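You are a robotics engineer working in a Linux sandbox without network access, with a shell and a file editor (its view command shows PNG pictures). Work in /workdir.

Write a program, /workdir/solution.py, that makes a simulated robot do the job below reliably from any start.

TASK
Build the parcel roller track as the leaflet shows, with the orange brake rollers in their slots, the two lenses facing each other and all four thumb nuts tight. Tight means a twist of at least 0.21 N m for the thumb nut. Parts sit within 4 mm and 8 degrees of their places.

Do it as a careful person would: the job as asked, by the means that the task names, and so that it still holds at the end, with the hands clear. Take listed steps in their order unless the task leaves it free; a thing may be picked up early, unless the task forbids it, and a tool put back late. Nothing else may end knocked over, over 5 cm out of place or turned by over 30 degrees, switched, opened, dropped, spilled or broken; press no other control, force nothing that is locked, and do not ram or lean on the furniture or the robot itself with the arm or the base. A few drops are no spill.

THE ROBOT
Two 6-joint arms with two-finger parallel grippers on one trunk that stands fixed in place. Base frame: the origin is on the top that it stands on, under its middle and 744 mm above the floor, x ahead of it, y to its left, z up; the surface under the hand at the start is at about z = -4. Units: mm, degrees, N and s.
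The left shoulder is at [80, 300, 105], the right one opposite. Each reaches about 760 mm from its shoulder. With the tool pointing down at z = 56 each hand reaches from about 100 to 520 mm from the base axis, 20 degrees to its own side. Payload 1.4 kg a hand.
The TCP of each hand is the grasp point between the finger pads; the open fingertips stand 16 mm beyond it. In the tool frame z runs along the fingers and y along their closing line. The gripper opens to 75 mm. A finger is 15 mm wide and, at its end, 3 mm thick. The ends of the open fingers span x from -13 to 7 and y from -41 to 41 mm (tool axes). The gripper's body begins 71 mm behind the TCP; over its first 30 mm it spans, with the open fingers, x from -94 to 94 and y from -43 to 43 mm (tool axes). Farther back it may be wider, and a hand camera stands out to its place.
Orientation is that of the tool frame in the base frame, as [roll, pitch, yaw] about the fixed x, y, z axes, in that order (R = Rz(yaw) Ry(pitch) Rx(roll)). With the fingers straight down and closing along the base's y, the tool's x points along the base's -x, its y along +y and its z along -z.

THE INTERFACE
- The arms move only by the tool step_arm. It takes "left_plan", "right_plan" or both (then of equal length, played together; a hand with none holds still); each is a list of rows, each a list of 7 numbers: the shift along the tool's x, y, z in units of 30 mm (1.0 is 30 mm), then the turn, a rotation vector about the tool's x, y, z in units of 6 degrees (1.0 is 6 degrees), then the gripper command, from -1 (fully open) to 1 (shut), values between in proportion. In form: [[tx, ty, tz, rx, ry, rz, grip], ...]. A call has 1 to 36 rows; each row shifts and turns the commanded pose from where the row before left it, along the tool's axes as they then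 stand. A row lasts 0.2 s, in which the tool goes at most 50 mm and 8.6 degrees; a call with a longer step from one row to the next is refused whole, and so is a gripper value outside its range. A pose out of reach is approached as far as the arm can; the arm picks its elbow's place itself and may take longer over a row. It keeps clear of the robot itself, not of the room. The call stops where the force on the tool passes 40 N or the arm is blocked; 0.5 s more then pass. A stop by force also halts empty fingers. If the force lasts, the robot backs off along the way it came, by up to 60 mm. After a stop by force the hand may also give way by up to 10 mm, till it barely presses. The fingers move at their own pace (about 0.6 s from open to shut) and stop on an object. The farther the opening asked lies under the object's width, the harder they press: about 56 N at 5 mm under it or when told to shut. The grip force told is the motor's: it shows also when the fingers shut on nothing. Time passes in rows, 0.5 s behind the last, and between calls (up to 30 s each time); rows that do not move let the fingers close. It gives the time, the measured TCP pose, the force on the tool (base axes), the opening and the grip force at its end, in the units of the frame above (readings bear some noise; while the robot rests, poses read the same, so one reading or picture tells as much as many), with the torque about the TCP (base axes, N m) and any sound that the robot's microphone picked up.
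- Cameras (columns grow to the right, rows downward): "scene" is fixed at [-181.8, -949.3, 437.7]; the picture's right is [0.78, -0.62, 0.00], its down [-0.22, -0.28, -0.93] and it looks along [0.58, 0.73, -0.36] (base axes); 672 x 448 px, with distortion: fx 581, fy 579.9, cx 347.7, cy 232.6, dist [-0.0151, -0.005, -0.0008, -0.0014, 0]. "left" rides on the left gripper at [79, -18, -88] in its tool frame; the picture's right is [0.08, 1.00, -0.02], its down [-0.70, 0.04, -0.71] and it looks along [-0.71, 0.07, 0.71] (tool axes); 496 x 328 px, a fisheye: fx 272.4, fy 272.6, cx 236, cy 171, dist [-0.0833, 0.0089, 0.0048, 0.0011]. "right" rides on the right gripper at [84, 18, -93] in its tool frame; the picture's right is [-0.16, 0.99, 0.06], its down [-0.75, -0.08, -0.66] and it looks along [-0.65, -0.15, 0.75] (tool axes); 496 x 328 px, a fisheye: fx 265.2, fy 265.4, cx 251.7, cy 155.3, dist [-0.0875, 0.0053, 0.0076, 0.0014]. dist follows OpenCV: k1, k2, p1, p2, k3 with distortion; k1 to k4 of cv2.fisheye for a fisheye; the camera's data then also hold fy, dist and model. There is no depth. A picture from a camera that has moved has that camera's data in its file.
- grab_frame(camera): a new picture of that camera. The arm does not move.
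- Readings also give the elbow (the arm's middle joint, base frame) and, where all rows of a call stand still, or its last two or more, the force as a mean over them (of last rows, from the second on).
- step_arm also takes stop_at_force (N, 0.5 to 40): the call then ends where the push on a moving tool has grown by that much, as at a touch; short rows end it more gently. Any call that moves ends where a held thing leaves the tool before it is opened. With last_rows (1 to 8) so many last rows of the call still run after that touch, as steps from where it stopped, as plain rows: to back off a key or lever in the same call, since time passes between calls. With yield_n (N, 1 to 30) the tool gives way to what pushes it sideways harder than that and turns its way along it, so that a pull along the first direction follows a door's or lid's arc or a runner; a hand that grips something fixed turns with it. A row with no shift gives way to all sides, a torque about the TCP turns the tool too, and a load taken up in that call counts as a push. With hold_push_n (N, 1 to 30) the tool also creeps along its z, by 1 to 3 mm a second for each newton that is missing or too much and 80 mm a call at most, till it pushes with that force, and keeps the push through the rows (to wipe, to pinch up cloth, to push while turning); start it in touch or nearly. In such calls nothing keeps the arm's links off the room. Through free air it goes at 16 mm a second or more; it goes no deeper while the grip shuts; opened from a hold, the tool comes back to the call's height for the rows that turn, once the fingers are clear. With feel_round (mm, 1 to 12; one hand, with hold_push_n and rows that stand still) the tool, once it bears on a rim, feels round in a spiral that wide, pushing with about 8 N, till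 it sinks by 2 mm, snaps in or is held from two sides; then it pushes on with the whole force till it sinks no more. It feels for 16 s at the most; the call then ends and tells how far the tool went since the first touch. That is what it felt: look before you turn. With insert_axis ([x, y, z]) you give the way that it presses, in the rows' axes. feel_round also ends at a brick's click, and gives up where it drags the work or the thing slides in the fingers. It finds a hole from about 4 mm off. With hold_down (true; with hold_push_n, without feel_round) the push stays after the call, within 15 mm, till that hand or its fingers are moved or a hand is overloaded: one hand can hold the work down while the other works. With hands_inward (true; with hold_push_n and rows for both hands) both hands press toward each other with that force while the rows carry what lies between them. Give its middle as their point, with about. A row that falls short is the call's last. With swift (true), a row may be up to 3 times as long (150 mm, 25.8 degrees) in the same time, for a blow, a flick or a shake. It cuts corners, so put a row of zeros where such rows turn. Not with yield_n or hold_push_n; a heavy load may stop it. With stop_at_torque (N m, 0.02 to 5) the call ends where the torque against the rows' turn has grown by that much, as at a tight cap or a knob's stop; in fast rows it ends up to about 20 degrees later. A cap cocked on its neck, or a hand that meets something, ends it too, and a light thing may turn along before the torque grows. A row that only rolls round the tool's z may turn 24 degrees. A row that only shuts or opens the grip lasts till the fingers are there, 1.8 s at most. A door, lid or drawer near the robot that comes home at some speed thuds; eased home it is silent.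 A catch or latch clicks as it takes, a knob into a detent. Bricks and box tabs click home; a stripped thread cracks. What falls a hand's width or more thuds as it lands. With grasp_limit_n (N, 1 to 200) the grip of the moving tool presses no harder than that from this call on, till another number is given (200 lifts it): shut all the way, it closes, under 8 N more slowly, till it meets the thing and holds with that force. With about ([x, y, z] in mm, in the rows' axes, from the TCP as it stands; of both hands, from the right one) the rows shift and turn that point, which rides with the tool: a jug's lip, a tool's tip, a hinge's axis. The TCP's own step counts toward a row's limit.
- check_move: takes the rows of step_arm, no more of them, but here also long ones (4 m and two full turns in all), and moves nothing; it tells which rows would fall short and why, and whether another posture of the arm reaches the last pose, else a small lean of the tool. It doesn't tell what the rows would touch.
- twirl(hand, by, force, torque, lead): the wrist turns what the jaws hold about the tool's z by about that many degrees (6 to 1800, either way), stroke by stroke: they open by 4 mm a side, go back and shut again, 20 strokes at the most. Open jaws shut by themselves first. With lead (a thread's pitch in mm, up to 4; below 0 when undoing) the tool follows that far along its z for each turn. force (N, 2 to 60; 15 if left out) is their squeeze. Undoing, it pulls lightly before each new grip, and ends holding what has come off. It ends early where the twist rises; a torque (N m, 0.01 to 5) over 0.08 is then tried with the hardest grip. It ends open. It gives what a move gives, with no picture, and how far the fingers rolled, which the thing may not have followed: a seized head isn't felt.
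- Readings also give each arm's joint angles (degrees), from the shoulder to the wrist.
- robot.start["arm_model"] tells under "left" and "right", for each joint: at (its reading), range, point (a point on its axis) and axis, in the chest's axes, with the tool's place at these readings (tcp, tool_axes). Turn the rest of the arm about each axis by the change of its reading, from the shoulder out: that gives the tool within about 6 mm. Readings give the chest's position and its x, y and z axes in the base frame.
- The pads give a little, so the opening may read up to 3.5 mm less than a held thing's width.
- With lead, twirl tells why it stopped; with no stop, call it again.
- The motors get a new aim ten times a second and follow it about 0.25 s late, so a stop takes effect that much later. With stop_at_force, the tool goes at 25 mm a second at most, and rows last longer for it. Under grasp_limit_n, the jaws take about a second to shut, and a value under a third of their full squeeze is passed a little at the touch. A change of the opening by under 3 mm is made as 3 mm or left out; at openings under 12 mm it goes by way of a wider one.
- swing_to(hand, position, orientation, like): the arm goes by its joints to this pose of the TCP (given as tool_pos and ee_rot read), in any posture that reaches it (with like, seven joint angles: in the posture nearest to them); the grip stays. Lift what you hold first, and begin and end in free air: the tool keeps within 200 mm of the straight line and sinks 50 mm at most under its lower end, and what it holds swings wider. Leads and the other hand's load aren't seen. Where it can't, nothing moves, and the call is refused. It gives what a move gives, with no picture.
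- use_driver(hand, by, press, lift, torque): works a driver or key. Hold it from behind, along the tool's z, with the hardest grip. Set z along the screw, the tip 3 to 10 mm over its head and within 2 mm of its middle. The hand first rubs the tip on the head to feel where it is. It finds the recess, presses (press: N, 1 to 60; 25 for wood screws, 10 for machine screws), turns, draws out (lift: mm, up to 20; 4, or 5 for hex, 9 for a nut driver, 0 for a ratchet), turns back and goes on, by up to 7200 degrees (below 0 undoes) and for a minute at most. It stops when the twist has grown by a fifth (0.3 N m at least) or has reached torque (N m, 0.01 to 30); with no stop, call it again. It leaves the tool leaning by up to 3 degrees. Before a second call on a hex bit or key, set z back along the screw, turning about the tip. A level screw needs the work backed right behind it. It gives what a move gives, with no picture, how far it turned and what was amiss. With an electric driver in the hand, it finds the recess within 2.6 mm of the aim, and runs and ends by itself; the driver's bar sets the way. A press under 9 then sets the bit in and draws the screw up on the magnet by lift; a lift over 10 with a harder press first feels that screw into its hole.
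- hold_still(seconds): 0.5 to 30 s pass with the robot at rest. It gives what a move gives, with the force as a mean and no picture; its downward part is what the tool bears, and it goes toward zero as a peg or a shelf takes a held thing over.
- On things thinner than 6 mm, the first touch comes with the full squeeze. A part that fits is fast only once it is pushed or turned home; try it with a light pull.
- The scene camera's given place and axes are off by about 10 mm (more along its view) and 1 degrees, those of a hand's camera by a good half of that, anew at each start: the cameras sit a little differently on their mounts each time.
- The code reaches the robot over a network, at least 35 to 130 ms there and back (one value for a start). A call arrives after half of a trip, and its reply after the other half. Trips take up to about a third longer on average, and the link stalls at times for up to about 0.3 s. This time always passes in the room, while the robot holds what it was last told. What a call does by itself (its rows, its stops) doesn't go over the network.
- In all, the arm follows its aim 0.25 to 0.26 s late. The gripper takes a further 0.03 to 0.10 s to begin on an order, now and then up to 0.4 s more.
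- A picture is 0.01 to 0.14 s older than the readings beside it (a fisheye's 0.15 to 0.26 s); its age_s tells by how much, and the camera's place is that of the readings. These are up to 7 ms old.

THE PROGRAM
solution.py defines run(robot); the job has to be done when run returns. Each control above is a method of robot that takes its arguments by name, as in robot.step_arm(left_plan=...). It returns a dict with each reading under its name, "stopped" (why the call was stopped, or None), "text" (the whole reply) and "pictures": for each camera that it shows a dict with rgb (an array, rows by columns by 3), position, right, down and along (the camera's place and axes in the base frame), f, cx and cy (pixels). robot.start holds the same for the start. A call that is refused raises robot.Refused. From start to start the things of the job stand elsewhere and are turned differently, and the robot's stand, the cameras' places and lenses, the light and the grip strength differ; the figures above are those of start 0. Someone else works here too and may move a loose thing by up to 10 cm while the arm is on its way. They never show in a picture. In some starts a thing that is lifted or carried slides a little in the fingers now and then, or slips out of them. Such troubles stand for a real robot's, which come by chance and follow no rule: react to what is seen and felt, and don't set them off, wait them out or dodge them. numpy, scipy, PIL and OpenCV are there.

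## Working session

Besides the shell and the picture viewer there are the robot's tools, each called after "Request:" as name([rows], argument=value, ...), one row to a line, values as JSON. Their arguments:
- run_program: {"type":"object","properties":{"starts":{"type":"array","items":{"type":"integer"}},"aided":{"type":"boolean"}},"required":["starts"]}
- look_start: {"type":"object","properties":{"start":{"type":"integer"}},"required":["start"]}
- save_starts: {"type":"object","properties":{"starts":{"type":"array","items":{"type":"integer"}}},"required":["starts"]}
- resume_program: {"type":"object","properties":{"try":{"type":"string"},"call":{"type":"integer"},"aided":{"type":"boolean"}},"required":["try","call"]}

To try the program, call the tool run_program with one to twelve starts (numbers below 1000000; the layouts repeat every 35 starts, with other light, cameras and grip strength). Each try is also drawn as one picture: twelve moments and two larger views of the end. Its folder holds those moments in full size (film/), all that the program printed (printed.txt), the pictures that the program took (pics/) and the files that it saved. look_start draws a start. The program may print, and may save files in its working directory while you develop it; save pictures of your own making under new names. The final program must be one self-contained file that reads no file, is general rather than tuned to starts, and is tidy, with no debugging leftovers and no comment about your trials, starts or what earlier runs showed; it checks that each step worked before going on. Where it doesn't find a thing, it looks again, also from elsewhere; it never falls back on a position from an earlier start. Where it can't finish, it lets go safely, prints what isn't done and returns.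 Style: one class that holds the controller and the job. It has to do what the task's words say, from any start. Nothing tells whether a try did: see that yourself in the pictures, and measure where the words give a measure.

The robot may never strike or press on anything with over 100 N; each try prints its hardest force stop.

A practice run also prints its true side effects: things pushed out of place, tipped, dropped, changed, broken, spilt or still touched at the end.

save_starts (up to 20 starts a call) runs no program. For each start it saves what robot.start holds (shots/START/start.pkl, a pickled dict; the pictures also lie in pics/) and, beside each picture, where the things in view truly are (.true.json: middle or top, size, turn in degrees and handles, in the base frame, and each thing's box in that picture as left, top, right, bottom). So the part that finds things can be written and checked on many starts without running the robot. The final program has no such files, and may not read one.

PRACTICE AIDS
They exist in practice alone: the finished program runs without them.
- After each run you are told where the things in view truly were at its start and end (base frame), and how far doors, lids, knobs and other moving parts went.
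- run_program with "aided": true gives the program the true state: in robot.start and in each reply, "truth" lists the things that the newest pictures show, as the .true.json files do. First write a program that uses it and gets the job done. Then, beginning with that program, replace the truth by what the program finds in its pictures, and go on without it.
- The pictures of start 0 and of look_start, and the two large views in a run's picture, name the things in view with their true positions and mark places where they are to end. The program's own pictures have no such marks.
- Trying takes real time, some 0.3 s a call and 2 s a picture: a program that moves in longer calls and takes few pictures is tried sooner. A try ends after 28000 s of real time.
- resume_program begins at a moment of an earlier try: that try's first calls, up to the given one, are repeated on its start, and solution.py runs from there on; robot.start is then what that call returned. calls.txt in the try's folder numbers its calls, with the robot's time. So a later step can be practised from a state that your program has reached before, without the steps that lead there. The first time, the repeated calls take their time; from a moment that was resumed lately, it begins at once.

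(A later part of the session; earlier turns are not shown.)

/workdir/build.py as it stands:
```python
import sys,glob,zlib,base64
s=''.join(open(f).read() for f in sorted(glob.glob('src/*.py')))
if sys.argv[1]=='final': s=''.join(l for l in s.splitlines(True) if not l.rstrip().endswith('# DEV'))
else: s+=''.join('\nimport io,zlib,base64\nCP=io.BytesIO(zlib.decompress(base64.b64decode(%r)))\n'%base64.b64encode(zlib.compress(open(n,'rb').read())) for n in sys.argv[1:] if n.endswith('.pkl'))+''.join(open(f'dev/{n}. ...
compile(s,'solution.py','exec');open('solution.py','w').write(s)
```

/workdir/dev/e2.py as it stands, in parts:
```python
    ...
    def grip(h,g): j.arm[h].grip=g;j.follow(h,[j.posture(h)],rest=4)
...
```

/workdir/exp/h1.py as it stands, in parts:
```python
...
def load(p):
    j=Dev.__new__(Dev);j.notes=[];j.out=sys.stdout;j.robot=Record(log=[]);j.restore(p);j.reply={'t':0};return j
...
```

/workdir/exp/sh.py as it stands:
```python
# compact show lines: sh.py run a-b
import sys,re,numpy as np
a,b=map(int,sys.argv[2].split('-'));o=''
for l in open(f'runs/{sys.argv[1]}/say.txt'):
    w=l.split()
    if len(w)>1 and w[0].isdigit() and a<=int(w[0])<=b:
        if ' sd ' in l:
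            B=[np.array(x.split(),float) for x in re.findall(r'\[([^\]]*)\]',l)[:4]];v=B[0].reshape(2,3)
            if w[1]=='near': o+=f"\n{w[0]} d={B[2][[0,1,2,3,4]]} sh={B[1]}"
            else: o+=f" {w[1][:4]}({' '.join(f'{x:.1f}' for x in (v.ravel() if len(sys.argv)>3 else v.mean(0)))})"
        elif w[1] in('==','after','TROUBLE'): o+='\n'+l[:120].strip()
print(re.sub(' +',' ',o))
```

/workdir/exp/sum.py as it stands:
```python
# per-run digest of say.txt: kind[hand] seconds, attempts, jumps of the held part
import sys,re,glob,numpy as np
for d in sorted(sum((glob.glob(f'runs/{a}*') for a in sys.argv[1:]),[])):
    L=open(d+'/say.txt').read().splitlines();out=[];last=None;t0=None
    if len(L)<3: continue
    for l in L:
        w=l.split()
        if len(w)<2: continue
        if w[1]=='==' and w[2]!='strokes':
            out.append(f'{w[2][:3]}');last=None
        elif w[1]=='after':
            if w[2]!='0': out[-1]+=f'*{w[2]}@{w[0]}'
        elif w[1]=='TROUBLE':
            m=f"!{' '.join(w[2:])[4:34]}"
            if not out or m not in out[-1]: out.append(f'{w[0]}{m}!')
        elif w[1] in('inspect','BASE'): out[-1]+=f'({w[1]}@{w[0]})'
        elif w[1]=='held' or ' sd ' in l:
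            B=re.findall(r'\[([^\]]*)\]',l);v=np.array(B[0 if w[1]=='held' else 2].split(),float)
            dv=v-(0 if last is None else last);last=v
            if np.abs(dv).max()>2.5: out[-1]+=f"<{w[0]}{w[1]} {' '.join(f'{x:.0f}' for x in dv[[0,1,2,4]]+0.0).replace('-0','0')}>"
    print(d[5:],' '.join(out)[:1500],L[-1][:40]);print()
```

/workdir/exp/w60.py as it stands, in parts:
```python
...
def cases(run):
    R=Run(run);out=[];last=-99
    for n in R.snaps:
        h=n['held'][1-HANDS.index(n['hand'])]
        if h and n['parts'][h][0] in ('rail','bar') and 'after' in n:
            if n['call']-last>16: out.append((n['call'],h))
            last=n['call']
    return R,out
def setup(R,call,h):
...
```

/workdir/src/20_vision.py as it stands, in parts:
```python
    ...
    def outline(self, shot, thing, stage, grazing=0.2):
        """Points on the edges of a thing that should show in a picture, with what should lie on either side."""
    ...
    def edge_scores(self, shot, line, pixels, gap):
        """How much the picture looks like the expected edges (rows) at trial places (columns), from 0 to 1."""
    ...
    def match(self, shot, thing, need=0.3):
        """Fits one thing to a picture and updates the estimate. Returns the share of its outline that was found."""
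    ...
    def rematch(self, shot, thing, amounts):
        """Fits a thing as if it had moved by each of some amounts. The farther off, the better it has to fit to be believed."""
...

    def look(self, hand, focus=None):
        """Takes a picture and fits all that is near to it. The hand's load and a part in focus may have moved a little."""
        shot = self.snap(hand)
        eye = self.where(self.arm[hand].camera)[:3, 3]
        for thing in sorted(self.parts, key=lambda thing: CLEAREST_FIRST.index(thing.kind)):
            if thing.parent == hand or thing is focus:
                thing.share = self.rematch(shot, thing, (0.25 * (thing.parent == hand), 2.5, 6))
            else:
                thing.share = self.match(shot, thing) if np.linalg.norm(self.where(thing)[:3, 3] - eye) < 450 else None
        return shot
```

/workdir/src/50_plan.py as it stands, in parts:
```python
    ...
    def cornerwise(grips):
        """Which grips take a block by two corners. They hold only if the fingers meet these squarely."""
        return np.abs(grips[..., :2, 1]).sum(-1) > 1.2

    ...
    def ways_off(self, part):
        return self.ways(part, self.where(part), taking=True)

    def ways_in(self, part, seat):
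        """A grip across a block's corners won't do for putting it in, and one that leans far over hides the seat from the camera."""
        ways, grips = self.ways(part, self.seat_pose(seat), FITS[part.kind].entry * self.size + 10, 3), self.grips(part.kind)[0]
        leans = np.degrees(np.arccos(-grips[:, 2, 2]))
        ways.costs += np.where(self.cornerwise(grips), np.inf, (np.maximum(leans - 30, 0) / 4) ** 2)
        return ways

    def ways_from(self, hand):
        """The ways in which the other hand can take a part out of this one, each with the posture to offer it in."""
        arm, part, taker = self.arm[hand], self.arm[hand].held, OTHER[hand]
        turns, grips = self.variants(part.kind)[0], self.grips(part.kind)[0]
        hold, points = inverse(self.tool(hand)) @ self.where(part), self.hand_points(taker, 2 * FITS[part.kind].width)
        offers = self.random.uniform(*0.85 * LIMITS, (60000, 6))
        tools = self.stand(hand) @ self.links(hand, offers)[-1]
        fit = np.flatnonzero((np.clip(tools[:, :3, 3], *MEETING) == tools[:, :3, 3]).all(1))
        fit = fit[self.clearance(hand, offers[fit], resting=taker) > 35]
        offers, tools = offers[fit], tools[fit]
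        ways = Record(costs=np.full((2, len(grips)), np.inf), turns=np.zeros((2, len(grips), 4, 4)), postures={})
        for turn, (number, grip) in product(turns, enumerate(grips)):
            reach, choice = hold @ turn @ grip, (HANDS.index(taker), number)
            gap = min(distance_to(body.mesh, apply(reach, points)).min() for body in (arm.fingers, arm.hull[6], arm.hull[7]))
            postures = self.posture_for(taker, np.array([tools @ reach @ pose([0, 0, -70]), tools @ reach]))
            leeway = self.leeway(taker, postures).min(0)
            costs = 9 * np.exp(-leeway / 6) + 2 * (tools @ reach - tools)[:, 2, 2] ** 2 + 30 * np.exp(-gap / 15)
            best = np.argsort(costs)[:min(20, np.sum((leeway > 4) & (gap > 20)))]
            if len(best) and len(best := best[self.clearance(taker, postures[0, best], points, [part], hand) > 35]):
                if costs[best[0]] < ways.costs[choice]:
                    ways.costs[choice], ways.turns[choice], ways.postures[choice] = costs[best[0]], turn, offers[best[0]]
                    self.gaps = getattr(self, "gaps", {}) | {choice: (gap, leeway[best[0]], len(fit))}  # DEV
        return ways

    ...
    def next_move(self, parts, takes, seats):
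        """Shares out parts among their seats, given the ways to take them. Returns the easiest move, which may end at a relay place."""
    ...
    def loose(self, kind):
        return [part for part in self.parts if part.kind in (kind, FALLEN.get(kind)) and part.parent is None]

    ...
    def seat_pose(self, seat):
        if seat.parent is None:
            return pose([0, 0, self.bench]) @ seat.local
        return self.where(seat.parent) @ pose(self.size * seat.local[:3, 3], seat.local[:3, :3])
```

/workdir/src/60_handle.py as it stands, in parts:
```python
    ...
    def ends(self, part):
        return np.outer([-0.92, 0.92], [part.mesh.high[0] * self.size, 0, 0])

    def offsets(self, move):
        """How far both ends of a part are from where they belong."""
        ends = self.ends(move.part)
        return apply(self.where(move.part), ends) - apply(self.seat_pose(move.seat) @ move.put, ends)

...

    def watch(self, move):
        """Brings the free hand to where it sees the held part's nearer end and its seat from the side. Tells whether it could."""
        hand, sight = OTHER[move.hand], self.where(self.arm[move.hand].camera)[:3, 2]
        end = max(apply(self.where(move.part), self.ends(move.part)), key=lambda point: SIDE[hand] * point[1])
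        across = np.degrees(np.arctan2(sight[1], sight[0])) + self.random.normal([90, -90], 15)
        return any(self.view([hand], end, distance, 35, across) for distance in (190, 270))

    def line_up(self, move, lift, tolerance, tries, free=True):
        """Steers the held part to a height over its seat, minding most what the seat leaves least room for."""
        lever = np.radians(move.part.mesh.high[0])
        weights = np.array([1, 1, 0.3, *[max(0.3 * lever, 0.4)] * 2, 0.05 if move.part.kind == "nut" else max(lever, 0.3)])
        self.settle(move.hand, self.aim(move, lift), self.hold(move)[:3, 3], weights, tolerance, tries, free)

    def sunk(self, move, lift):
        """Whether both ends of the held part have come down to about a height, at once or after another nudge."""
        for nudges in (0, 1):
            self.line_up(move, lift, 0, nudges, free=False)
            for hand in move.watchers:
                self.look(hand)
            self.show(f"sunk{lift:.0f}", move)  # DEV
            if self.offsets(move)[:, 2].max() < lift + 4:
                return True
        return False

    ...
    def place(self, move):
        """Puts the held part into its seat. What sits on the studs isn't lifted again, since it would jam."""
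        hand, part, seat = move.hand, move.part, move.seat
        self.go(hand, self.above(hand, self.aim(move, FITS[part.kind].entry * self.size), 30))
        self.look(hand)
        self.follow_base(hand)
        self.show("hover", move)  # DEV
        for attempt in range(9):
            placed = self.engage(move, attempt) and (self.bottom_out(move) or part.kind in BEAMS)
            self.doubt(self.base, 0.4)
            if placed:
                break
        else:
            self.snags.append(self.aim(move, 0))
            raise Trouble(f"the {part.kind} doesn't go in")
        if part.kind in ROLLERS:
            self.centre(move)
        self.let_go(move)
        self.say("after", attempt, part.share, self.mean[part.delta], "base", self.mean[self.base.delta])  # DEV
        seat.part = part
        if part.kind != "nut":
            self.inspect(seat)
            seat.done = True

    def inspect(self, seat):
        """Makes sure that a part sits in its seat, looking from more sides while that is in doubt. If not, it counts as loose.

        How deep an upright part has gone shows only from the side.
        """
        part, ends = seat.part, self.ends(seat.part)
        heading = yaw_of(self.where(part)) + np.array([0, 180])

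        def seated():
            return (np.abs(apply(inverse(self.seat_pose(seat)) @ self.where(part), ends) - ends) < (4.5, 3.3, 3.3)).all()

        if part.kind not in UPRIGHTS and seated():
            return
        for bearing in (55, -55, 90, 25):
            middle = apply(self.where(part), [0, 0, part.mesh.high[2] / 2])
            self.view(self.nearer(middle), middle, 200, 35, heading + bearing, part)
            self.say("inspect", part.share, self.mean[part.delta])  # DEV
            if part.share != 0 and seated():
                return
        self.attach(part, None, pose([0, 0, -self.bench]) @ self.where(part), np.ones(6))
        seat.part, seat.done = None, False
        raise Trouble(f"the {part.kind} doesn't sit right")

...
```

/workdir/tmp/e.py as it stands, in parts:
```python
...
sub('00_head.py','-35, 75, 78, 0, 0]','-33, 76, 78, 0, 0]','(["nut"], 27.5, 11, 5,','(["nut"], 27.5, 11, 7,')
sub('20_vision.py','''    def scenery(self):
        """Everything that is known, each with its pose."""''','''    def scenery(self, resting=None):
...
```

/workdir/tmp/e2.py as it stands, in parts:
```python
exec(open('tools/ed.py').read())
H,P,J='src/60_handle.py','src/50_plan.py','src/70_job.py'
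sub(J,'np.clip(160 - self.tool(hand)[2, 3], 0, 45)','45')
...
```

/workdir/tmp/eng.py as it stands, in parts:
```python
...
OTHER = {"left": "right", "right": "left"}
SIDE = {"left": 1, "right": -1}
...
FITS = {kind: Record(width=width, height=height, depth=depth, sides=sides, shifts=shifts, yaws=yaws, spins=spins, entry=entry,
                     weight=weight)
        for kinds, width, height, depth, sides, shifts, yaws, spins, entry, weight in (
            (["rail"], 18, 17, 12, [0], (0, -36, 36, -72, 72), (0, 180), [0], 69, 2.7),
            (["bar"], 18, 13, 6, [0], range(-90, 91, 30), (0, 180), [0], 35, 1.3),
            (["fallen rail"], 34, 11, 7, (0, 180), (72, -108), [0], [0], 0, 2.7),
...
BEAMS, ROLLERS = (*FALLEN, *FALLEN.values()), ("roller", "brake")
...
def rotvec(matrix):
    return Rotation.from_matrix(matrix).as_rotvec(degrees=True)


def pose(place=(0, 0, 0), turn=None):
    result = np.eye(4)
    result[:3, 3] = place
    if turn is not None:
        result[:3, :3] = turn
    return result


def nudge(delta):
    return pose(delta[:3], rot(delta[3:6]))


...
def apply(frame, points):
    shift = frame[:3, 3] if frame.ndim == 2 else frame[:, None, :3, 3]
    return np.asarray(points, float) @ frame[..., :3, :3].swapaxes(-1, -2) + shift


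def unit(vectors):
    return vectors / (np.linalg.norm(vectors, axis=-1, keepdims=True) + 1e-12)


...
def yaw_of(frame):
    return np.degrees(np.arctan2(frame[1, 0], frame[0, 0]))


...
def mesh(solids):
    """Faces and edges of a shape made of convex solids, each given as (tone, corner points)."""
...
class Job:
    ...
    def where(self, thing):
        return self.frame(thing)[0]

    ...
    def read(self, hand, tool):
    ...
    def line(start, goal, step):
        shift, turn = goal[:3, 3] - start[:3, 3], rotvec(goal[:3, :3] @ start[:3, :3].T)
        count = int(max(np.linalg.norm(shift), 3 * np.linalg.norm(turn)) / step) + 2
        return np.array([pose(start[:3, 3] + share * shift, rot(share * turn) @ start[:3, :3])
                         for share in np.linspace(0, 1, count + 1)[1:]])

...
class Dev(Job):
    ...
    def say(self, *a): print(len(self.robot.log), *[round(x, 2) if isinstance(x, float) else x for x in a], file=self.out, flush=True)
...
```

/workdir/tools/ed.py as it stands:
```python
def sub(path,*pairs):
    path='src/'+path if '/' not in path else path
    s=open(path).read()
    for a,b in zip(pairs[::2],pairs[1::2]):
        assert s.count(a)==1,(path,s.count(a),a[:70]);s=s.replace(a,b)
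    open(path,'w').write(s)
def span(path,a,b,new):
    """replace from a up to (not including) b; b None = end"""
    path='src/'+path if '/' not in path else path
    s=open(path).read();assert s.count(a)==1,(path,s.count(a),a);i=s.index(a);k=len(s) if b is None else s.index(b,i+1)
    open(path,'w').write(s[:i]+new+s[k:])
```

```bash
cd /workdir; python3 - <<'E'
exec(open('tools/ed.py').read())
span('50_plan.py','    def ways_in(','    def ways_from(','''    def ways_in(self, part, seat):
        """A grip across a block's corners won't do for putting it in, and one that leans far over hides the seat from the camera.

        Where the neighbours seem to leave no room, they are counted on to give way within their play.
        """
        grips = self.grips(part.kind)[0]
        leans = np.degrees(np.arccos(-grips[:, 2, 2]))
        for spare in (3, 0, -4):
            ways = self.ways(part, self.seat_pose(seat), FITS[part.kind].entry * self.size + 10, spare)
            ways.costs += np.where(self.cornerwise(grips), np.inf, (np.maximum(leans - 26, 0) / 3) ** 2)
            if ways.costs.min() < 20:
                break
        return ways

''')
span('60_handle.py','    def watch(','    def line_up(','''    def watch(self, move):
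        """Brings the free hand to where it sees an end of the held part and its seat from the side. Tells whether it could."""
        hand, part, sight = OTHER[move.hand], move.part, self.where(self.arm[move.hand].camera)[:3, 2]
        far, near = sorted(apply(self.where(part), self.ends(part)), key=lambda point: SIDE[hand] * point[1])
        across = np.degrees(np.arctan2(sight[1], sight[0])) + self.random.normal([90, -90], 15)
        for view in ((near, 190, 35), (near, 270, 35), (near, 190, 55), (near, 270, 55), (far, 270, 55), (far, 350, 45)):
            if shot := self.view([hand], *view, across):
                if part.kind in BEAMS and part.share:
                    self.slide(shot, part)
                return True
        return False

''')
sub('60_handle.py','''"""Whether both ends of the held part have come down to about a height, at once or after another nudge."""''',
'''"""Whether the held part has come down to about a height right over its seat, at once or after another nudge."""''',
'''            if self.offsets(move)[:, 2].max() < lift + 4:
''','''            offsets = self.offsets(move)
            if np.linalg.norm(offsets[:, :2].mean(0)) > 7:
                break
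            if offsets[:, 2].max() < lift + 4:
''',
'''        if part.kind != "nut":
            self.inspect(seat)
            seat.done = True
''','''        self.inspect(seat)
        seat.done = part.kind != "nut"
''',
'''        heading = yaw_of(self.where(part)) + np.array([0, 180])
''','''        heading, limits = yaw_of(self.where(part)) + np.array([0, 180]), (6, 6, 16) if part.kind == "nut" else (4.5, 3.3, 3.3)
''','- ends) < (4.5, 3.3, 3.3)).all()','- ends) < limits).all()')
sub('20_vision.py','''    def look(self, hand, focus=None):''','''    def slide(self, shot, beam):
        """Corrects where along its length a beam is held. Its long edges fit anywhere, so only those across it count."""
        stage, fits = self.stage(shot), {0: 0.0}
        for shift in range(-30, 31):
            slid = [(thing, frame @ pose([shift * (thing is beam), 0, 0])) for thing, frame in stage]
            if line := self.outline(shot, beam, slid, grazing=0):
                across = np.abs(unit(np.diff(beam.mesh.corners[line.edges[:, :2]], axis=1))[:, 0, 0]) < 0.9
                fits[shift] = (self.edge_scores(shot, line, line.pixels[:, None], 2.0)[across] - 0.25).sum() - 5 * (abs(shift) > 2)
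        self.say("slide", max(fits, key=fits.get), max(fits.values()), max(v for s, v in fits.items() if abs(s) > 2))  # DEV
        if abs(best := max(fits, key=fits.get)) > 2 and fits[best] > 0:
            self.mean[beam.delta.start] += best
            beam.share = self.rematch(shot, beam, [2])

    def look(self, hand, focus=None):''')
E
cat > exp/w65.py <<'E'
exec(open('exp/w60.py').read().split("def one")[0])
def one(run):
    R,cs=cases(run);o=[]
    for call,h in cs:
        j,sh,part=setup(R,call,h);share=j.match(sh,part);j.say=lambda *a:None;st=j.mean.copy(),j.cov.copy();r=[]
        for s in (0,5,-12,20):
            j.mean,j.cov=st[0].copy(),st[1].copy();j.mean[part.delta.start]+=s
            if share: j.slide(sh,part)
            r.append(j.mean[part.delta.start]-st[0][part.delta.start])
        o.append((run,call,part.kind,r))
    return o
if __name__=='__main__':
    runs=[d[5:] for d in sorted(glob.glob('runs/054_*')+glob.glob('runs/050_*')+glob.glob('runs/04[25]_*'))]
    with Pool(2) as p: O=sum(p.map(one,runs,1),[])
    for k in('rail','bar'):
        A=np.abs([o[3] for o in O if o[2]==k]);print(k,len(A),(A<2.5).mean(0),np.median(A,0))
    print([(o[0],o[1],np.round(o[3],1)) for o in O if o[3][0]])
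E
time OMP_NUM_THREADS=1 python3 exp/w65.py; OMP_NUM_THREADS=1 python3 - <<'E'
exec(open('exp/h1.py').read().split("def one")[0])
for cp,kind in (('runs/054_start735/cp_0442_brake.pkl','brake'),('runs/054_start746/cp_1000_nut.pkl','nut')):
    j=load(cp);seats=[s for s in sum(j.steps,[]) if s.kind==kind and not s.done];P=j.loose(kind)
    m=j.next_move(P,[j.ways_off(p) for p in P],seats);print(m.hand,m.cost,m.grip[:3,2],bool(m.seat.parent),getattr(m,'total',None),np.round(rotvec(m.put[:3,:3])))
E
```

```text
rail 69 [1.   0.96 0.97 0.99] [0.   0.07 0.07 0.07]
bar 70 [0.97 0.71 0.79 0.79] [0.   0.23 0.21 0.21]
[('054_start737', 659, array([-4.4, -4.4, -4.4, -4.3])), ('054_start737', 714, array([17.9, 17.9, 17.9, 20. ]))]
left 8.355670776965193 [ 0.1   0.   -0.99] True None [0. 0. 0.]
right 4.350211126746145 [ 0.67  0.   -0.74] False 6.690087894390389 [ -0.  -0. -90.]
real	2m52.523s
user	5m37.798s
sys	0m0.389s
```

```bash
cd /workdir; sed -n 1,182p src/30_motion.py; grep -h "other arm" runs/054_start750/say.txt | cut -c1-330 | head -3
```

```text
    # ---- Moving

    @staticmethod
    def tool_reading(reply, hand):
        return pose(reply[hand + "_tool_pos"], Rotation.from_euler("xyz", reply[hand + "_ee_rot"], degrees=True).as_matrix())

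    def read(self, hand, tool):
        arm, joints = self.arm[hand], self.joints_for(hand, tool)
        moved = joints - arm.joints
        moved *= np.abs(moved) > 0.06
        arm.joints, arm.sag = joints, SAG * self.torques(hand, joints, WEIGHTS)
        arm.play = np.clip(arm.play + moved / PLAY, -1, 1)
        keep = np.exp(-np.abs(moved).max() / 25 - np.minimum(np.abs(moved) / 2, 0.15))
        self.loosen(arm.slack, SLACK * np.sqrt(1 - keep ** 2), keep)
        arm.fingers.mesh = finger_mesh(round(arm.width))

    def order(self, control, **arguments):
        reply = self.reply = getattr(self.robot, control)(**arguments)
        for hand, arm in self.arm.items():
            arm.width = reply[hand + "_width"]
            self.read(hand, self.tool_reading(reply, hand))
        return reply

    def anchor(self, hand, aim):
        """Sets the commanded pose outright, since it creeps over many rows and is lost at a stop."""
        self.arm[hand].aim = aim
        with suppress(self.robot.Refused):
            self.order("swing_to", hand=hand, position=aim[:3, 3].tolist(),
                       orientation=Rotation.from_matrix(aim[:3, :3]).as_euler("xyz", degrees=True).tolist())

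    def send(self, hand, commands, **options):
        """Commands joint angles one after the other. Tells whether the robot went through them all."""
        arm, rows = self.arm[hand], []
        for goal in self.links(hand, commands)[-1]:
            step = inverse(arm.aim) @ goal
            for left in range(int(max(np.linalg.norm(step[:3, 3]) / 49, np.linalg.norm(rotvec(step[:3, :3])) / 8.4)) + 1, 0, -1):
                step = inverse(arm.aim) @ goal
                step = np.append(step[:3, 3], rotvec(step[:3, :3])) / left
                arm.aim = arm.aim @ nudge(step)
                rows.append([*(step / np.repeat([30, 6], 3)).tolist(), arm.grip])
        for first in range(0, len(rows), 36):
            reply = self.order("step_arm", **{hand + "_plan": rows[first:first + 36]}, **options)
            if reply["stopped"] or "out of reach" in reply["text"]:
                self.anchor(hand, self.tool_reading(reply, hand))
                return False
        return True

    def follow(self, hand, postures, rest=2, free=True, push=0.0, **options):
        """Goes through true joint angles. While a joint moves, its command runs ahead by what its friction takes.

        In free air it learns that friction. With a push (N) it bears down so hard on the way.
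        """
        arm, last, commands = self.arm[hand], self.posture(hand), []
        before, shift = arm.joints, arm.joints - PLAY * arm.play + arm.sag - last
        load = [(6, FITS[arm.held.kind].weight * self.size ** 3, arm.held.local[:3, 3])] if arm.held else []
        way, travel = np.zeros(6), np.zeros(6)
        for joints in postures:
            moving = np.abs(joints - last) > 0.03
            way, travel = np.where(moving, np.sign(joints - last), way), travel + moving * np.abs(joints - last)
            last = np.where(moving, joints, last)
            own, borne = self.torques(hand, last, WEIGHTS), self.torques(hand, last, load)
            neutral = np.where(way, last + shift - SAG * own + PLAY * way, before) - GIVE * borne - 0.03 * own
            lead = way * (FRICTION + DRAG * np.abs(own + borne)) + (way < 0) * arm.trim[0] + (way > 0) * arm.trim[1]
            commands.append(neutral + lead + GIVE * self.torques(hand, last, [(6, push, (0, 0, 10))]))
        went = self.send(hand, np.array(commands + commands[-1:] * rest + [neutral]), **options)
        arm.play = np.where(travel > 1.5, way, arm.play)
        if went and free:
            trust = np.where(np.abs(arm.joints - before) < 0.06, 0.8, 0.3) * [way < 0, way > 0]
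            arm.trim = np.clip(arm.trim + trust * (last - self.posture(hand)), -0.9, 0.9)
        self.note("follow", hand=hand, way=way, travel=travel, lead=commands[-1] - arm.joints, q=arm.joints, err=postures[-1] - self.posture(hand), held=arm.held and arm.held.kind, free=free)  # DEV
        if arm.held and arm.width < FITS[arm.held.kind].width * self.size * 0.75 - 3.5:
            self.lose(arm.held)
        return went

    def miss(self, hand, goal, point):
        """How far a point of the tool has to shift, and the tool to turn, to reach a pose."""
        tool = self.tool(hand)
        return np.append(apply(goal, point) - apply(tool, point), rotvec(goal[:3, :3] @ tool[:3, :3].T))

    def steer(self, hand, goal, point, weights, free=True):
        """A small step toward a pose by as few joints as pays, since each joint that moves adds its jerk, more so in touch."""
        tool, slopes = self.tool_frame(hand)
        slopes = weights[:, None] * (adjoint(pose(-apply(tool, point))) @ slopes[:, self.arm[hand].slack])
        miss, jerks, options = weights * self.miss(hand, goal, point), slopes * JERK * (1 if free else 1.8), []
        for used in np.array(list(product((0, 1), repeat=6)))[1:]:
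            step = np.linalg.lstsq(slopes * used, miss, rcond=1e-3)[0]
            options.append((np.square(miss - slopes @ step).sum() + np.square(jerks * used).sum(), step))
        step = min(options, key=lambda option: option[0])[1]
        shares = np.linspace(0, 1, min(int(2.5 * np.abs(step[:5]).max()), 10) + 3)[1:] ** 0.75
        return self.follow(hand, self.posture(hand) + np.outer(shares, step), free=free)

    @staticmethod
    def line(start, goal, step):
        shift, turn = goal[:3, 3] - start[:3, 3], rotvec(goal[:3, :3] @ start[:3, :3].T)
        count = int(max(np.linalg.norm(shift), 3 * np.linalg.norm(turn)) / step) + 2
        return np.array([pose(start[:3, 3] + share * shift, rot(share * turn) @ start[:3, :3])
                         for share in np.linspace(0, 1, count + 1)[1:]])

    def glide(self, hand, goal, step=8.0, **manner):
        """Moves the tool along a straight line, as far as the arm reaches."""
        postures = self.posture_for(hand, self.eased(hand, self.line(self.tool(hand), goal, step)))
        postures = postures[np.cumsum(np.isnan(postures[:, 0])) == 0]
        return len(postures) > 0 and self.follow(hand, postures, **manner)

    # ---- Keeping clear

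    @staticmethod
    def camera_points(mount):
        """Points round a hand's camera and along its stalk, in the tool's frame."""
        housing = apply(mount, box((-13, 13), (-13, 13), (-27, 0)))
        return np.vstack([housing, np.linspace(housing.mean(0), (-13, 0, -122), 5)])

    def hand_points(self, hand, opening=None):
        """Points all over the hand in the tool's frame: as it is, with what it holds, or empty and opened as given."""
        arm = self.arm[hand]
        sections = finger_sections(arm.width if opening is None else opening)
        points = [lattice(*zip(*spans), 45) for spans in HULL[6]]
        points.append(self.camera_points(arm.camera.local @ nudge(self.mean[arm.camera.delta])))
        sections = np.concatenate([sections, np.linspace(sections[:, :, 2], sections[:, :, 3], 5, axis=2)[:, :, 1:-1]], 2)
        points.append(np.linspace(sections[:, :-1], sections[:, 1:], 2, endpoint=False).reshape(-1, 3))
        if arm.held is not None and opening is None:
            shape = arm.held.mesh
            points.append(apply(inverse(self.tool(hand)) @ self.where(arm.held), self.size * lattice(shape.low, shape.high, 36)))
        return np.vstack(points)

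    def clearance(self, hand, postures, points=None, skip=(), resting=None, floor=True, limit=40.0):
        """How far the arm and its load stay from everything, for many postures. A resting arm is given a wide berth."""
        arm, points = self.arm[hand], self.hand_points(hand) if points is None else points
        frames = self.stand(hand) @ np.array(self.links(hand, postures))
        own = distance_to(arm.hull[1].mesh, apply(np.linalg.inv(frames[1]) @ frames[6], points)).min(1)
        points = np.hstack([apply(frames[6], points)]
                           + [apply(frames[link], lattice(*zip(*HULL[link][0]), 75)) for link in (2, 3)])
        gaps = np.minimum(points[..., 2] - (self.bench if floor else -np.inf), limit)
        for thing, frame in self.scenery(resting):
            if thing.parent == hand and thing is not arm.hull[-1] or thing in skip:
                continue
            shape, scale, berth = thing.mesh, self.scale_of(thing), 18 if resting and thing.parent == resting else 0
            bounds = apply(frame, box(*zip(shape.low * scale - berth, shape.high * scale + berth)))
            near = ((points > bounds.min(0) - limit) & (points < bounds.max(0) + limit)).all(2)
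            if near.any():
                gaps[near] = np.minimum(gaps[near], scale * distance_to(shape, apply(inverse(frame), points[near]) / scale) - berth)
                if thing.kind in UPRIGHTS:  # slim enough to slip between the hand's points
                    top = scale * lattice((*shape.low[:2], shape.high[2] - 10), shape.high, 12)
                    own = np.minimum(own, distance_to(arm.hull[6].mesh, apply(np.linalg.inv(frames[6]) @ frame, top)).min(1))
        return np.minimum(gaps.min(1), own)

    def route(self, hand, goal, berth=28):
        """A clear way to a posture: the direct one if it will do, else one that arches over or round."""
        start = self.posture(hand)
        share = np.linspace(0, 1, int(np.abs(goal - start).max() / 7) + 12)[:, None]
        ends = self.clearance(hand, np.array([start, goal]))
        limit = min(self.leeway(hand, start), self.leeway(hand, goal), 0) - 0.01
        for spread in (0, 0.25, 0.5, 0.8, 1.1, 1.5, 1.5, 2, 2, 2.5):
            detours = spread * self.random.normal([0, -12, -12, 0, 0, 0], [8, 10, 12, 12, 8, 10], (10 if spread else 1, 1, 6))
            paths = start + (goal - start) * share ** 2 * (3 - 2 * share) + detours * np.sin(np.pi * share)
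            paths = paths[self.leeway(hand, paths).min(1) >= limit]
            if not len(paths):
                continue
            flat = paths.reshape(-1, 6)
            places = self.links(hand, flat)[-1][:, :3, 3].reshape(len(paths), -1, 3)
            needs = [end - 1 + 0.2 * np.linalg.norm(places - places[:, [k]], axis=2) for k, end in zip((0, -1), ends)]
            clear = (self.clearance(hand, flat).reshape(len(paths), -1) >= np.minimum(np.minimum(*needs), berth)).all(1)
            if clear.any():
                return min(paths[clear], key=lambda path: np.abs(np.diff(path, axis=0)).sum())
        return None

    def travel(self, hand, goal, path=None):
        """Takes the arm to a posture through free air, gathering and losing speed gently."""
        for berth in (28, 25, 22, 19, 16, 13):
            path = self.route(hand, goal, berth) if path is None else path
        if path is None:
            raise Trouble(f"no clear way for the {hand} arm")
        tools = self.links(hand, path)[-1]
        shifts = np.linalg.norm(np.diff(tools[:, :3, 3], axis=0), axis=1)
        turns = np.linalg.norm(rotvec(tools[1:, :3, :3] @ tools[:-1, :3, :3].transpose(0, 2, 1)), axis=1)
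        rows = np.append(0, np.cumsum(np.maximum(shifts / 45, turns / 8) + 1e-6))
        marks = rows[-1] * (1 - np.cos(np.linspace(0, np.pi, int(1.6 * rows[-1]) + 4)[1:])) / 2
        if not self.follow(hand, np.column_stack([np.interp(marks, rows, joint) for joint in path.T]), rest=1):
            raise Trouble(f"the {hand} arm was stopped on its way")
        self.anchor(hand, self.arm[hand].aim)

1112 EXTRA step_arm {'left hand out of reach, approached as far as the arm can': 'row 1 (row 1: the arm would meet the other arm; short by 6.0 mm and 1.0 degrees)'}
1114 EXTRA step_arm {'left hand out of reach, approached as far as the arm can': 'row 1 (row 1: the arm would meet the other arm; short by 4.0 mm and 1.0 degrees)'}
1116 EXTRA step_arm {'left hand out of reach, approached as far as the arm can': 'row 1 (row 1: the arm would meet the other arm; short by 4.0 mm and 1.0 degrees)'}
```

```bash
cd /workdir; python3 build.py final; python3 exp/lint.py; cp solution.py tmp/final_v12.py; python3 build.py full; cp -r src tmp/src_v12
```

```text
methods unused ['__init__']
fields unused []
self undefined set()
longest 136 doc The controller of both arms and the job that they do.
2060 print("Mishap:", trouble)
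2070 print("Not done: " + ", ".join(undone) if undone else "The track is built.")
```

Request:
run_program(starts=[770,789,790,793,799,800,802,803,772,781,785,794])

```text
start 770: the simulator could not run this start; take another

start 789: the simulator could not run this start; take another

start 790: the simulator could not run this start; take another

start 793: the simulator could not run this start; take another

start 799: the simulator could not run this start; take another

start 800: the simulator could not run this start; take another

start 802: the simulator could not run this start; take another

start 803: the simulator could not run this start; take another

start 772: the program ran to its end; ended at 2319 s after 1126 calls; force stops 0; side effects: none; picture: runs/055_start772/film.png
truly, at the start (base frame, mm): track base middle [237.0, -38.0, 39.0], turned -100.0 degrees; slotted rail middle [491.0, 86.0, 15.0], turned -114.0 degrees; guide bar middle [558.0, 110.0, 8.0], turned -107.0 degrees; slotted rail middle [369.0, -305.0, 15.0], turned -102.0 degrees; guide bar middle [448.0, -308.0, 8.0], turned -94.0 degrees; roller middle [408.0, 396.0, 18.0], turned -99.0 degrees; roller middle [218.0, -472.0, 18.0], turned -102.0 degrees; roller middle [389.0, 278.0, 18.0], turned -99.0 degrees; roller middle [254.0, -296.0, 18.0], turned -102.0 degrees; brake roller middle [379.0, 219.0, 18.0], turned -99.0 degrees; roller middle [230.0, -413.0, 18.0], turned -102.0 degrees; brake roller middle [399.0, 337.0, 18.0], turned -99.0 degrees; roller middle [242.0, -355.0, 18.0], turned -102.0 degrees; end stop middle [99.0, -486.0, 42.0], turned 54.0 degrees; light sensor middle [486.0, 433.0, 23.0], turned 4.0 degrees; reflector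 middle [631.0, 180.0, 23.0], turned -23.0 degrees
truly, at the end (base frame, mm): track base middle [237.0, -38.0, 39.0], turned -100.0 degrees; slotted rail middle [167.0, -26.0, 29.0], turned 80.0 degrees; guide bar middle [166.0, -25.0, 56.0], turned -100.0 degrees; slotted rail middle [306.0, -51.0, 29.0], turned -100.0 degrees; guide bar middle [307.0, -51.0, 56.0], turned -100.0 degrees; roller middle [258.0, 90.0, 37.0], turned -100.0 degrees; roller middle [245.0, 17.0, 37.0], turned -100.0 degrees; roller middle [251.0, 54.0, 37.0], turned -100.0 degrees; roller middle [238.0, -19.0, 37.0], turned -100.0 degrees; brake roller middle [219.0, -129.0, 37.0], turned -100.0 degrees; roller middle [212.0, -166.0, 37.0], turned -100.0 degrees; brake roller middle [232.0, -56.0, 37.0], turned -100.0 degrees; roller middle [225.0, -92.0, 37.0], turned -100.0 degrees; end stop middle [202.0, -227.0, 50.0], turned 80.0 degrees; light sensor middle [201.0, 163.0, 66.0], turned -100.0 degrees; reflector middle [341.0, 137.0, 66.0], turned -100.0 degrees
The track is built.

start 781: the simulator could not run this start; take another

start 785: the simulator could not run this start; take another

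start 794: the simulator could not run this start; take another
```

```bash
cd /workdir; ls -d runs/055_* ; for d in runs/055_*; do echo $d $(ls $d | wc -l) $(ls $d/pics 2>/dev/null | wc -l); done; df -h . | tail -1; free -m; ps aux --sort=-%mem | head -4 | cut -c1-150; python3 exp/sum.py 055_start772 | tail -8 | cut -c1-300
```

```text
runs/055_start770
runs/055_start772
runs/055_start781
runs/055_start785
runs/055_start789
runs/055_start790
runs/055_start793
runs/055_start794
runs/055_start799
runs/055_start800
runs/055_start802
runs/055_start803
runs/055_start770 25 572
runs/055_start772 32 578
runs/055_start781 28 580
runs/055_start785 25 572
runs/055_start789 29 596
runs/055_start790 27 640
runs/055_start793 25 536
runs/055_start794 25 594
runs/055_start799 26 544
runs/055_start800 24 516
runs/055_start802 29 650
runs/055_start803 24 556
/dev/vda        252G   14G   68G  18% /
               total        used        free      shared  buff/cache   available
Mem:            3984         458        3252          13         572        3526
Swap:              0           0           0
USER       PID %CPU %MEM    VSZ   RSS TTY      STAT START   TIME COMMAND
root         1  0.7  0.3  67544 15476 ?        S<Ll Jan04  13:42 /process_api --firecracker-init --addr 0.0.0.0:2024 --max-ws-buffer-size 32768 --bloc
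agent    18466  0.0  0.1   7112  4240 ?        R    18:39   0:00 ps aux --sort=-%mem
055_start772 rai rai rol rol rol rol rol rol bra bra bar bar nut nut nut nut ref(inspect@1040) sen(inspect@1080) sto(inspect@1118)(inspect@1121) 1126 real 3046.51 cpu 208.33
```

```bash
cd /workdir; for d in runs/055_*; do echo $d $(stat -c %y $d/say.txt | cut -c12-19) $(tail -1 $d/say.txt | cut -c1-60) '|' $(ls $d | grep -v cp_ | tr '\n' ' '); done; for d in runs/055_*; do python3 exp/sum.py ${d#runs/} | cut -c1-330; done; cat runs/055_start770/printed.txt 2>/dev/null | tail; dmesg 2>/dev/null | tail -5
```

```text
runs/055_start770 18:38:47 1141 nut 0.68 3.69 [-14.56 13.03 0. 0. 0. -3 | pics printed.txt say.txt solution.py
runs/055_start772 18:36:39 1126 real 3046.51 cpu 208.33 | calls.txt film film.png pics printed.txt rec.pkl say.txt solution.py
runs/055_start781 18:38:49 1215 down [-0.4 -0.1 0.4 -0.4 -0.4 0.5] sd 0.6 sh [0.95 0. | pics printed.txt say.txt solution.py
runs/055_start785 18:38:37 1093 == strokes right [ 0. 0. -1.] [-105. -335.] | pics printed.txt say.txt solution.py
runs/055_start789 18:38:49 1181 == stop right 0.77 [ 0. 0. -1.] [-0. 0. 64.36] [ | pics printed.txt say.txt solution.py
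runs/055_start790 18:38:04 1189 find [('reflector', 0.16)] | pics printed.txt say.txt solution.py
runs/055_start793 18:38:24 1056 nut 0.77 8.35 [-5.61 2.74 0. 0. 0. -3.61] | pics printed.txt say.txt solution.py
runs/055_start794 18:38:37 1154 nut 0.76 2.69 [16.75 3.44 0. 0. 0. 5.24] | pics printed.txt say.txt solution.py
runs/055_start799 18:38:31 1091 nut 0.68 9.18 [-17.84 14.2 0. 0. 0. -2 | pics printed.txt say.txt solution.py
runs/055_start800 18:38:43 1031 stroke False 1225.0 [-0.57 -0.48 0.85 0.19 -0.11 -1.4 | pics printed.txt say.txt solution.py
runs/055_start802 18:38:50 1229 in [ 1.5 0.1 19.4 1.5 -0.4 17. ] sd 0.9 sh [0.66 0.62 | pics printed.txt say.txt solution.py
runs/055_start803 18:38:37 1096 nut 0.82 3.23 [ 4.47 -1.88 0. 0. 0. 1. ] | pics printed.txt say.txt solution.py
055_start770 rai rai rol rol rol rol rol rol bra bra bar*1@512 bar nut nut nut rak nut nut<1048sunk7 -1 0 0 3>*2@1078 1141   nut 0.68 3.69 [-14.56  13.03   0.

055_start772 rai rai rol rol rol rol rol rol bra bra bar bar nut nut nut nut ref(inspect@1040) sen(inspect@1080) sto(inspect@1118)(inspect@1121) 1126 real 3046.51 cpu 208.33

055_start781 rai rai rol rol rol rol rol rol bra<401held -3 0 -1 0> bra bar bar 521!bar isn't where it should be! bar nut nut*1@758 nut nut nut ref(inspect@1184) sen 1215 down [-0.4 -0.1  0.4 -0.4 -0.4  0.5

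055_start785 rai rai rol rol rol rol rol rol bra bra bra bar bar*1@589 nut*2@645 nut nut nut<1076held 0 -1 0 0> 1093 == strokes right [ 0.  0. -1.] [-10

055_start789 rai rai 159!rail isn't where it should be! rai rol rol rol rol rol rol bra bra bar bar nut*1@578 nut nut nut*1@992 ref(inspect@1129) sen sen(inspect@1181) sto 1181 == stop right 0.77 [ 0.  0. -1.] [-

055_start790 rai rai 167!rail isn't where it should be! rai rol rol rol rol rol rol bra bra bar bar<525watch2 3 0 1 0>*1@566 nut nut*3@771 nut*2@922 nut ref 1178!reflector isn't where it shoul! 1189 find [('reflector', 0.16)]

055_start793 rai rai rol rol rol rol rol rol bra bra bar*1@517 bar<538watch2 6 0 1 0> nut nut nut nut nut 1056   nut 0.77 8.35 [-5.61  2.74  0.   

055_start794 rai rai rol rol rol rol rol rol bra bra bar*1@535 bar nut*2@631 nut*1@783 nut nut<1056held 3 0 -1 0> nut 1154   nut 0.76 2.69 [16.75  3.44  0.   

055_start799 rai rai rol rol rol rol rol rol bra bra bar 451!bar isn't where it should be! bar bar nut nut nut<877held 0 2 -1 0>(BASE@883) nut<1024held 3 0 0 0> nut 1091   nut 0.68 9.18 [-17.84  14.2    0.

055_start800 rai rai*1@214 rol rol rol rol rol rol bra bra bar bar nut nut nut nut 1031 stroke False 1225.0 [-0.57 -0.48  0

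055_start802 rai*4@215 rai rol rol rol rol rol rol bra bra bar 533!bar isn't where it should be! bar bar nut nut nut nut ref ref(inspect@1167) sen(inspect@1198) sto 1229 in [ 1.5  0.1 19.4  1.5 -0.4 17. ] 

055_start803 rai rai rol rol rol rol rol rol bra bra bar*2@551 bar<571watch2 3 0 2 0> nut*1@631 nut nut nut 1096   nut 0.82 3.23 [ 4.47 -1.88  0.   
```

```bash
cd /workdir; grep -H " slide " runs/055_*/say.txt | awk '$3>2 || $3<-2' | cut -c6-; for a in "770 470-512" "785 550-645" "790 520-566" "790 700-771" "793 480-517" "803 490-551" "802 125-215"; do set -- $a; echo "#$1"; python3 exp/sh.py 055_start$1 $2 | grep -v "^$" | cut -c1-200; done
```

```text
055_start793/say.txt:538 slide 7 4.98 4.98
#770
 hove(-2.7 0.4 62.0)
476 d=[ 0.1 -0.2 0.2 0.1 -0.5] sh=[1. 0.5] watc(1.9 -0.8 42.0) set(-0.1 -0.2 37.3) in(0.0 -0.6 35.2) sunk(0.8 -0.3 31.0) sunk(0.7 -0.2 30.9)
492 d=[ 0.2 -0.2 0.4 -0.1 -0. ] sh=[0.96 0.46] set(-0.4 -0.3 38.7) in(-0.7 -0.6 36.0) sunk(-0.9 -0.4 26.6) sunk(-0.6 -0.8 16.9) down(-0.9 -0.4 1.0)
512 after 1 0.79 [ 0.12 -1.6 0.48 -2. -0.04 -0.09] base [-16.53 12.68 0. 0. 0. -3.52]
512 == bar left 4.86 [ 0.31 0. -0.95] [-3.09 0. 21.81] [522.08 118.28] to [ 0. 69.] True t 886.0
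#785
 set(-0.2 -0.1 39.2) in(-0.3 -1.2 36.3) sunk(-0.8 -0.3 37.1) sunk(-0.7 -0.2 36.5)
559 d=[-1.4 0.2 1.4 -0.6 0.3] sh=[0.92 0.49] set(0.7 -0.5 37.5) in(1.5 -1.6 34.6) sunk(-0.8 0.4 38.0) sunk(0.9 1.9 26.1) sunk(0.3 1.3 21.6) down(-0.6 0.4 5.8) down(-0.4 0.9 2.5)
589 after 1 1.0 [-0. -0.4 -0.11 0.12 0.01 -0.04] base [-44.23 4.49 0. 0. 0. 0.45]
589 == nut right 2.41 [-0.1 0. -0.99] [ 0.94 0. 19.82] [ 391.51 -639.56] to [156. 69.] True t 1090.3 hove(-0.1 -0.9 44.3)
608 d=[-1.7 -0.1 0.2 0.1 -0.3] sh=[0.7 0.37] set(0.1 -0.3 17.5) in(-0.4 -0.4 13.9) sunk(-0.1 0.1 13.5) sunk(-0.2 -0.7 13.9)
617 d=[-1.7 -0.2 0.2 -0. -0.1] sh=[0.69 0.4 ] set(-0.2 0.6 18.4) in(-0.1 0.5 13.9) sunk(-0.2 -0.6 13.8) sunk(-0.0 -0.3 13.8)
629 d=[-1.7 -0.2 0.2 -0.1 -0.3] sh=[0.7 0.41] watc(1.6 1.0 23.6) set(0.6 1.1 16.8) in(0.5 0.8 11.6) sunk(0.2 1.4 7.1) down(0.3 1.9 7.0)
645 after 2 0.74 [-0.28 -0.25 0.53 -0.85 -0.51 -0.02] base [-45.51 3.79 0. 0. 0. 0.41]
645 == strokes right [-0.1 0. -0.99] [-150. -395.]
#790
 hove(-2.2 1.6 55.8)
522 d=[ 0.1 0.2 -0. 0.1 -0.3] sh=[0.97 0. ] watc(4.7 4.5 37.4) set(-0.4 -0.3 35.9) in(-0.2 -0.4 35.1) sunk(-1.8 -0.1 31.9) sunk(-1.3 0.8 31.1)
544 d=[ 3.6 -0.4 -1.1 -0.3 -0.6] sh=[0.85 0.75] set(-0.1 -0.6 36.9) in(-0.1 -0.5 29.4) sunk(0.7 -0.2 27.4) sunk(0.7 -0.2 18.3) down(0.4 0.6 -0.3)
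566 after 1 0.97 [ 0.13 -0.76 0.09 -0.91 0.02 -0.31] base [ 9.51 0.3 0. 0. 0. -2.76]
566 == nut left 2.4 [ 0.21 0. -0.98] [-1.87 0. 19.47] [438.4 578.05] to [-156. 69.] True t 1028.6
#790
 hove(-0.6 -1.4 44.0)
708 d=[ 1.6 -0.1 -0. 0.3 -0.4] sh=[0.89 0.83] set(0.0 -0.1 19.1) in(1.1 1.9 14.7) sunk(1.9 2.8 14.7) sunk(1.9 2.2 14.7)
720 d=[ 1.4 -0.1 0.1 0.3 -0.3] sh=[0.88 0.89] set(-0.2 -0.2 19.2) in(0.3 1.6 14.7) sunk(1.9 1.2 14.6) sunk(1.9 0.9 14.4)
735 d=[ 1.4 -0.1 0.1 0.3 -0.1] sh=[0.85 0.92] watc(0.6 1.9 23.8) set(0.2 0.2 19.5) in(0.9 2.0 14.4) sunk(2.8 1.6 14.8) sunk(3.2 1.4 14.3)
756 d=[ 2.1 0. 0. 0.1 -0.3] sh=[0.85 0.91] set(0.0 -0.3 18.7) in(-0.9 0.2 14.4) sunk(0.1 0.2 8.7) down(0.1 0.2 7.5)
771 after 3 0.77 [-0.15 0.16 0.56 0.24 0.41 -0.02] base [ 9.4 0.58 0. 0. 0. -2.55]
771 == strokes left [-0.1 0. -0.99] [-170. -370.]
#793
 set(-0.4 0.3 40.2) in(-1.1 0.4 38.1) sunk(0.6 -2.5 36.9) sunk(1.1 -2.2 36.9)
494 d=[-1. -0.4 -0.1 -1.2 0. ] sh=[0.88 0.5 ] set(-0.8 0.1 37.0) in(-0.9 -0.1 32.9) sunk(-0.2 -1.3 29.5) sunk(1.4 0.3 21.8) down(0.6 -1.4 1.2)
517 after 1 0.85 [ 0.02 1.07 0.09 0.02 -0.04 -0.02] base [-5. 3.89 0. 0. 0. -3.44]
517 == bar left 7.61 [ 0. 0. -1.] [-0. 0. 23.96] [581.66 185.35] to [ 0. -69.] True t 936.0
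#803
 watc(1.7 0.3 46.7) set(0.2 -0.4 42.0) in(0.1 0.2 38.6) sunk(-0.7 0.9 36.0) sunk(-0.5 1.0 36.3)
511 d=[0.2 0.6 0.1 1.4 0. ] sh=[0.9 0.61] set(0.1 -0.2 41.5) in(0.1 -0.3 38.1) sunk(-0.9 1.9 37.2) sunk(-1.0 2.2 37.7)
526 d=[ 0. 0.7 1.1 1.9 -0.2] sh=[0.88 0.65] watc(3.0 -0.2 44.5) set(-0.3 0.3 42.3) in(-0.3 0.6 38.8) sunk(0.8 0.9 31.9) sunk(0.9 0.3 18.9) down(-0.1 0.7 0.8)
551 after 2 0.8 [-0.12 -1.22 1.83 0.67 0.13 0.21] base [ 5.68 -1.18 0. 0. 0. 1.08]
551 == bar right 3.26 [ 0.1 0. -0.99] [-1.05 0. 23.55] [ 446.54 -255.63] to [ 0. 69.] True t 935.6
#802
 hove(-2.2 4.8 92.7)
133 d=[-0.2 -0.3 0. -0.2 -0.1] sh=[0.55 0.66] watc(3.3 -3.0 74.8) set(0.3 -0.2 69.9) in(0.6 -0.5 66.5) sunk(-0.2 -4.2 64.8) sunk(-0.1 -4.2 64.8)
149 d=[-0.5 -0.4 -0.1 -0.7 -0.2] sh=[0.57 0.68] set(0.0 0.2 70.1) in(-0.0 0.1 66.2) sunk(0.8 -2.6 64.7) sunk(0.8 -2.6 64.8)
165 d=[-0.5 -0.5 -0.1 -0.9 -0.2] sh=[0.57 0.68] watc(-1.1 2.5 72.1) set(-0.6 0.1 69.2) in(-0.5 -0.2 65.7) sunk(-2.2 -2.1 65.0) sunk(-2.2 -2.1 65.0)
182 d=[-0.4 -0.6 -0.1 -1. -0.6] sh=[0.58 0.68] set(0.2 -0.5 68.5) in(-0.8 -1.1 65.8) sunk(-0.1 -3.2 65.2) sunk(-0.1 -3.2 65.0)
199 d=[-0.3 -0.6 -0.2 -1. -0.8] sh=[0.59 0.71] set(-0.3 -0.6 69.2) in(-0.6 -0.9 65.2) sunk(0.5 -0.9 56.2) sunk(0.8 -0.8 46.4) down(0.4 -0.1 0.8)
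215 after 4 0.79 [-0.66 0.14 0.62 0.06 -0.08 0.11] base [4.89 3.6 0. 0. 0. 2.69]
215 == rail left 3.02 [ 0. 0. -1.] [-0. 0. 20.05] [430.46 226.97] to [ 0. -69.] True t 377.1
```

```bash
cd /workdir; awk '$1>=1160' runs/055_start790/say.txt | cut -c1-160 | tail -12; ls runs/055_start790/pics/*.png | sort -t/ -k4 -n | tail -8 | xargs -n1 basename | tr '\n' ' '; for r in 050 054 055; do cat runs/${r}_*/say.txt | awk '$2=="=="&&$3!="strokes"&&$3!="rake"{k=$3} $2=="after"{n[k]++; if($3>0) m[k]++} END{for(k in n) printf "%s %d/%d  ",k,m[k],n[k]; print ""}'; done
```

```text
1160 wrench [-0.11, -0.1, 0.42] [-1.5, 0.4, -0.1] [-0.06  0.14 -0.25 -0.11 -0.06  2.45]
1161 wrench [0.21, 0.3, 0.5] [-0.6, 0.3, 2.2] [ 0.01  0.36 -0.53 -0.12 -0.11  3.32]
1162 wrench [0.34, 0.35, 0.51] [-1.0, 0.0, -0.2] [ 0.06  0.4  -0.66 -0.07 -0.1   3.71]
1165   nut 0.75 -0.08 [11.1   0.21  0.    0.    0.   -2.83]
1166 == reflector left 2.6 [ 0.    0.21 -0.98] [-0.   -1.46 41.73] [ 78.78 596.27] to [-185.   69.] True t 2364.4
1173 at grip 0.89 [-0.12 -0.45 -0.54  0.38  0.32  0.8 ]
1174 width 22.2 23.25
1176 held 0.87 [-0.28 -0.08 -0.07 -0.99  0.3  -0.1 ]
1177 EXTRA step_arm {'stopped': 'stopped in row 21 (left hand): the held thing left the tool; the commanded pose is now the measured one'}
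1178 TROUBLE the reflector isn't where it should be
1189 find [('reflector', 0.16)]
1289_left.png 1292_left.png 1298_right.png 1301_right.png 1304_right.png 1307_right.png 1310_right.png 1314_right.png reflector 0/8  nut 6/32  brake 0/16  pass 1/1  rail 1/16  roller 1/48  sensor 0/8  stop 0/8  bar 3/15  
reflector 0/10  nut 9/44  brake 2/23  rail 3/24  roller 0/72  sensor 0/10  stop 1/11  bar 4/22  
reflector 0/4  nut 10/48  brake 0/24  rail 2/24  roller 0/72  sensor 0/3  stop 0/1  bar 6/24  
```

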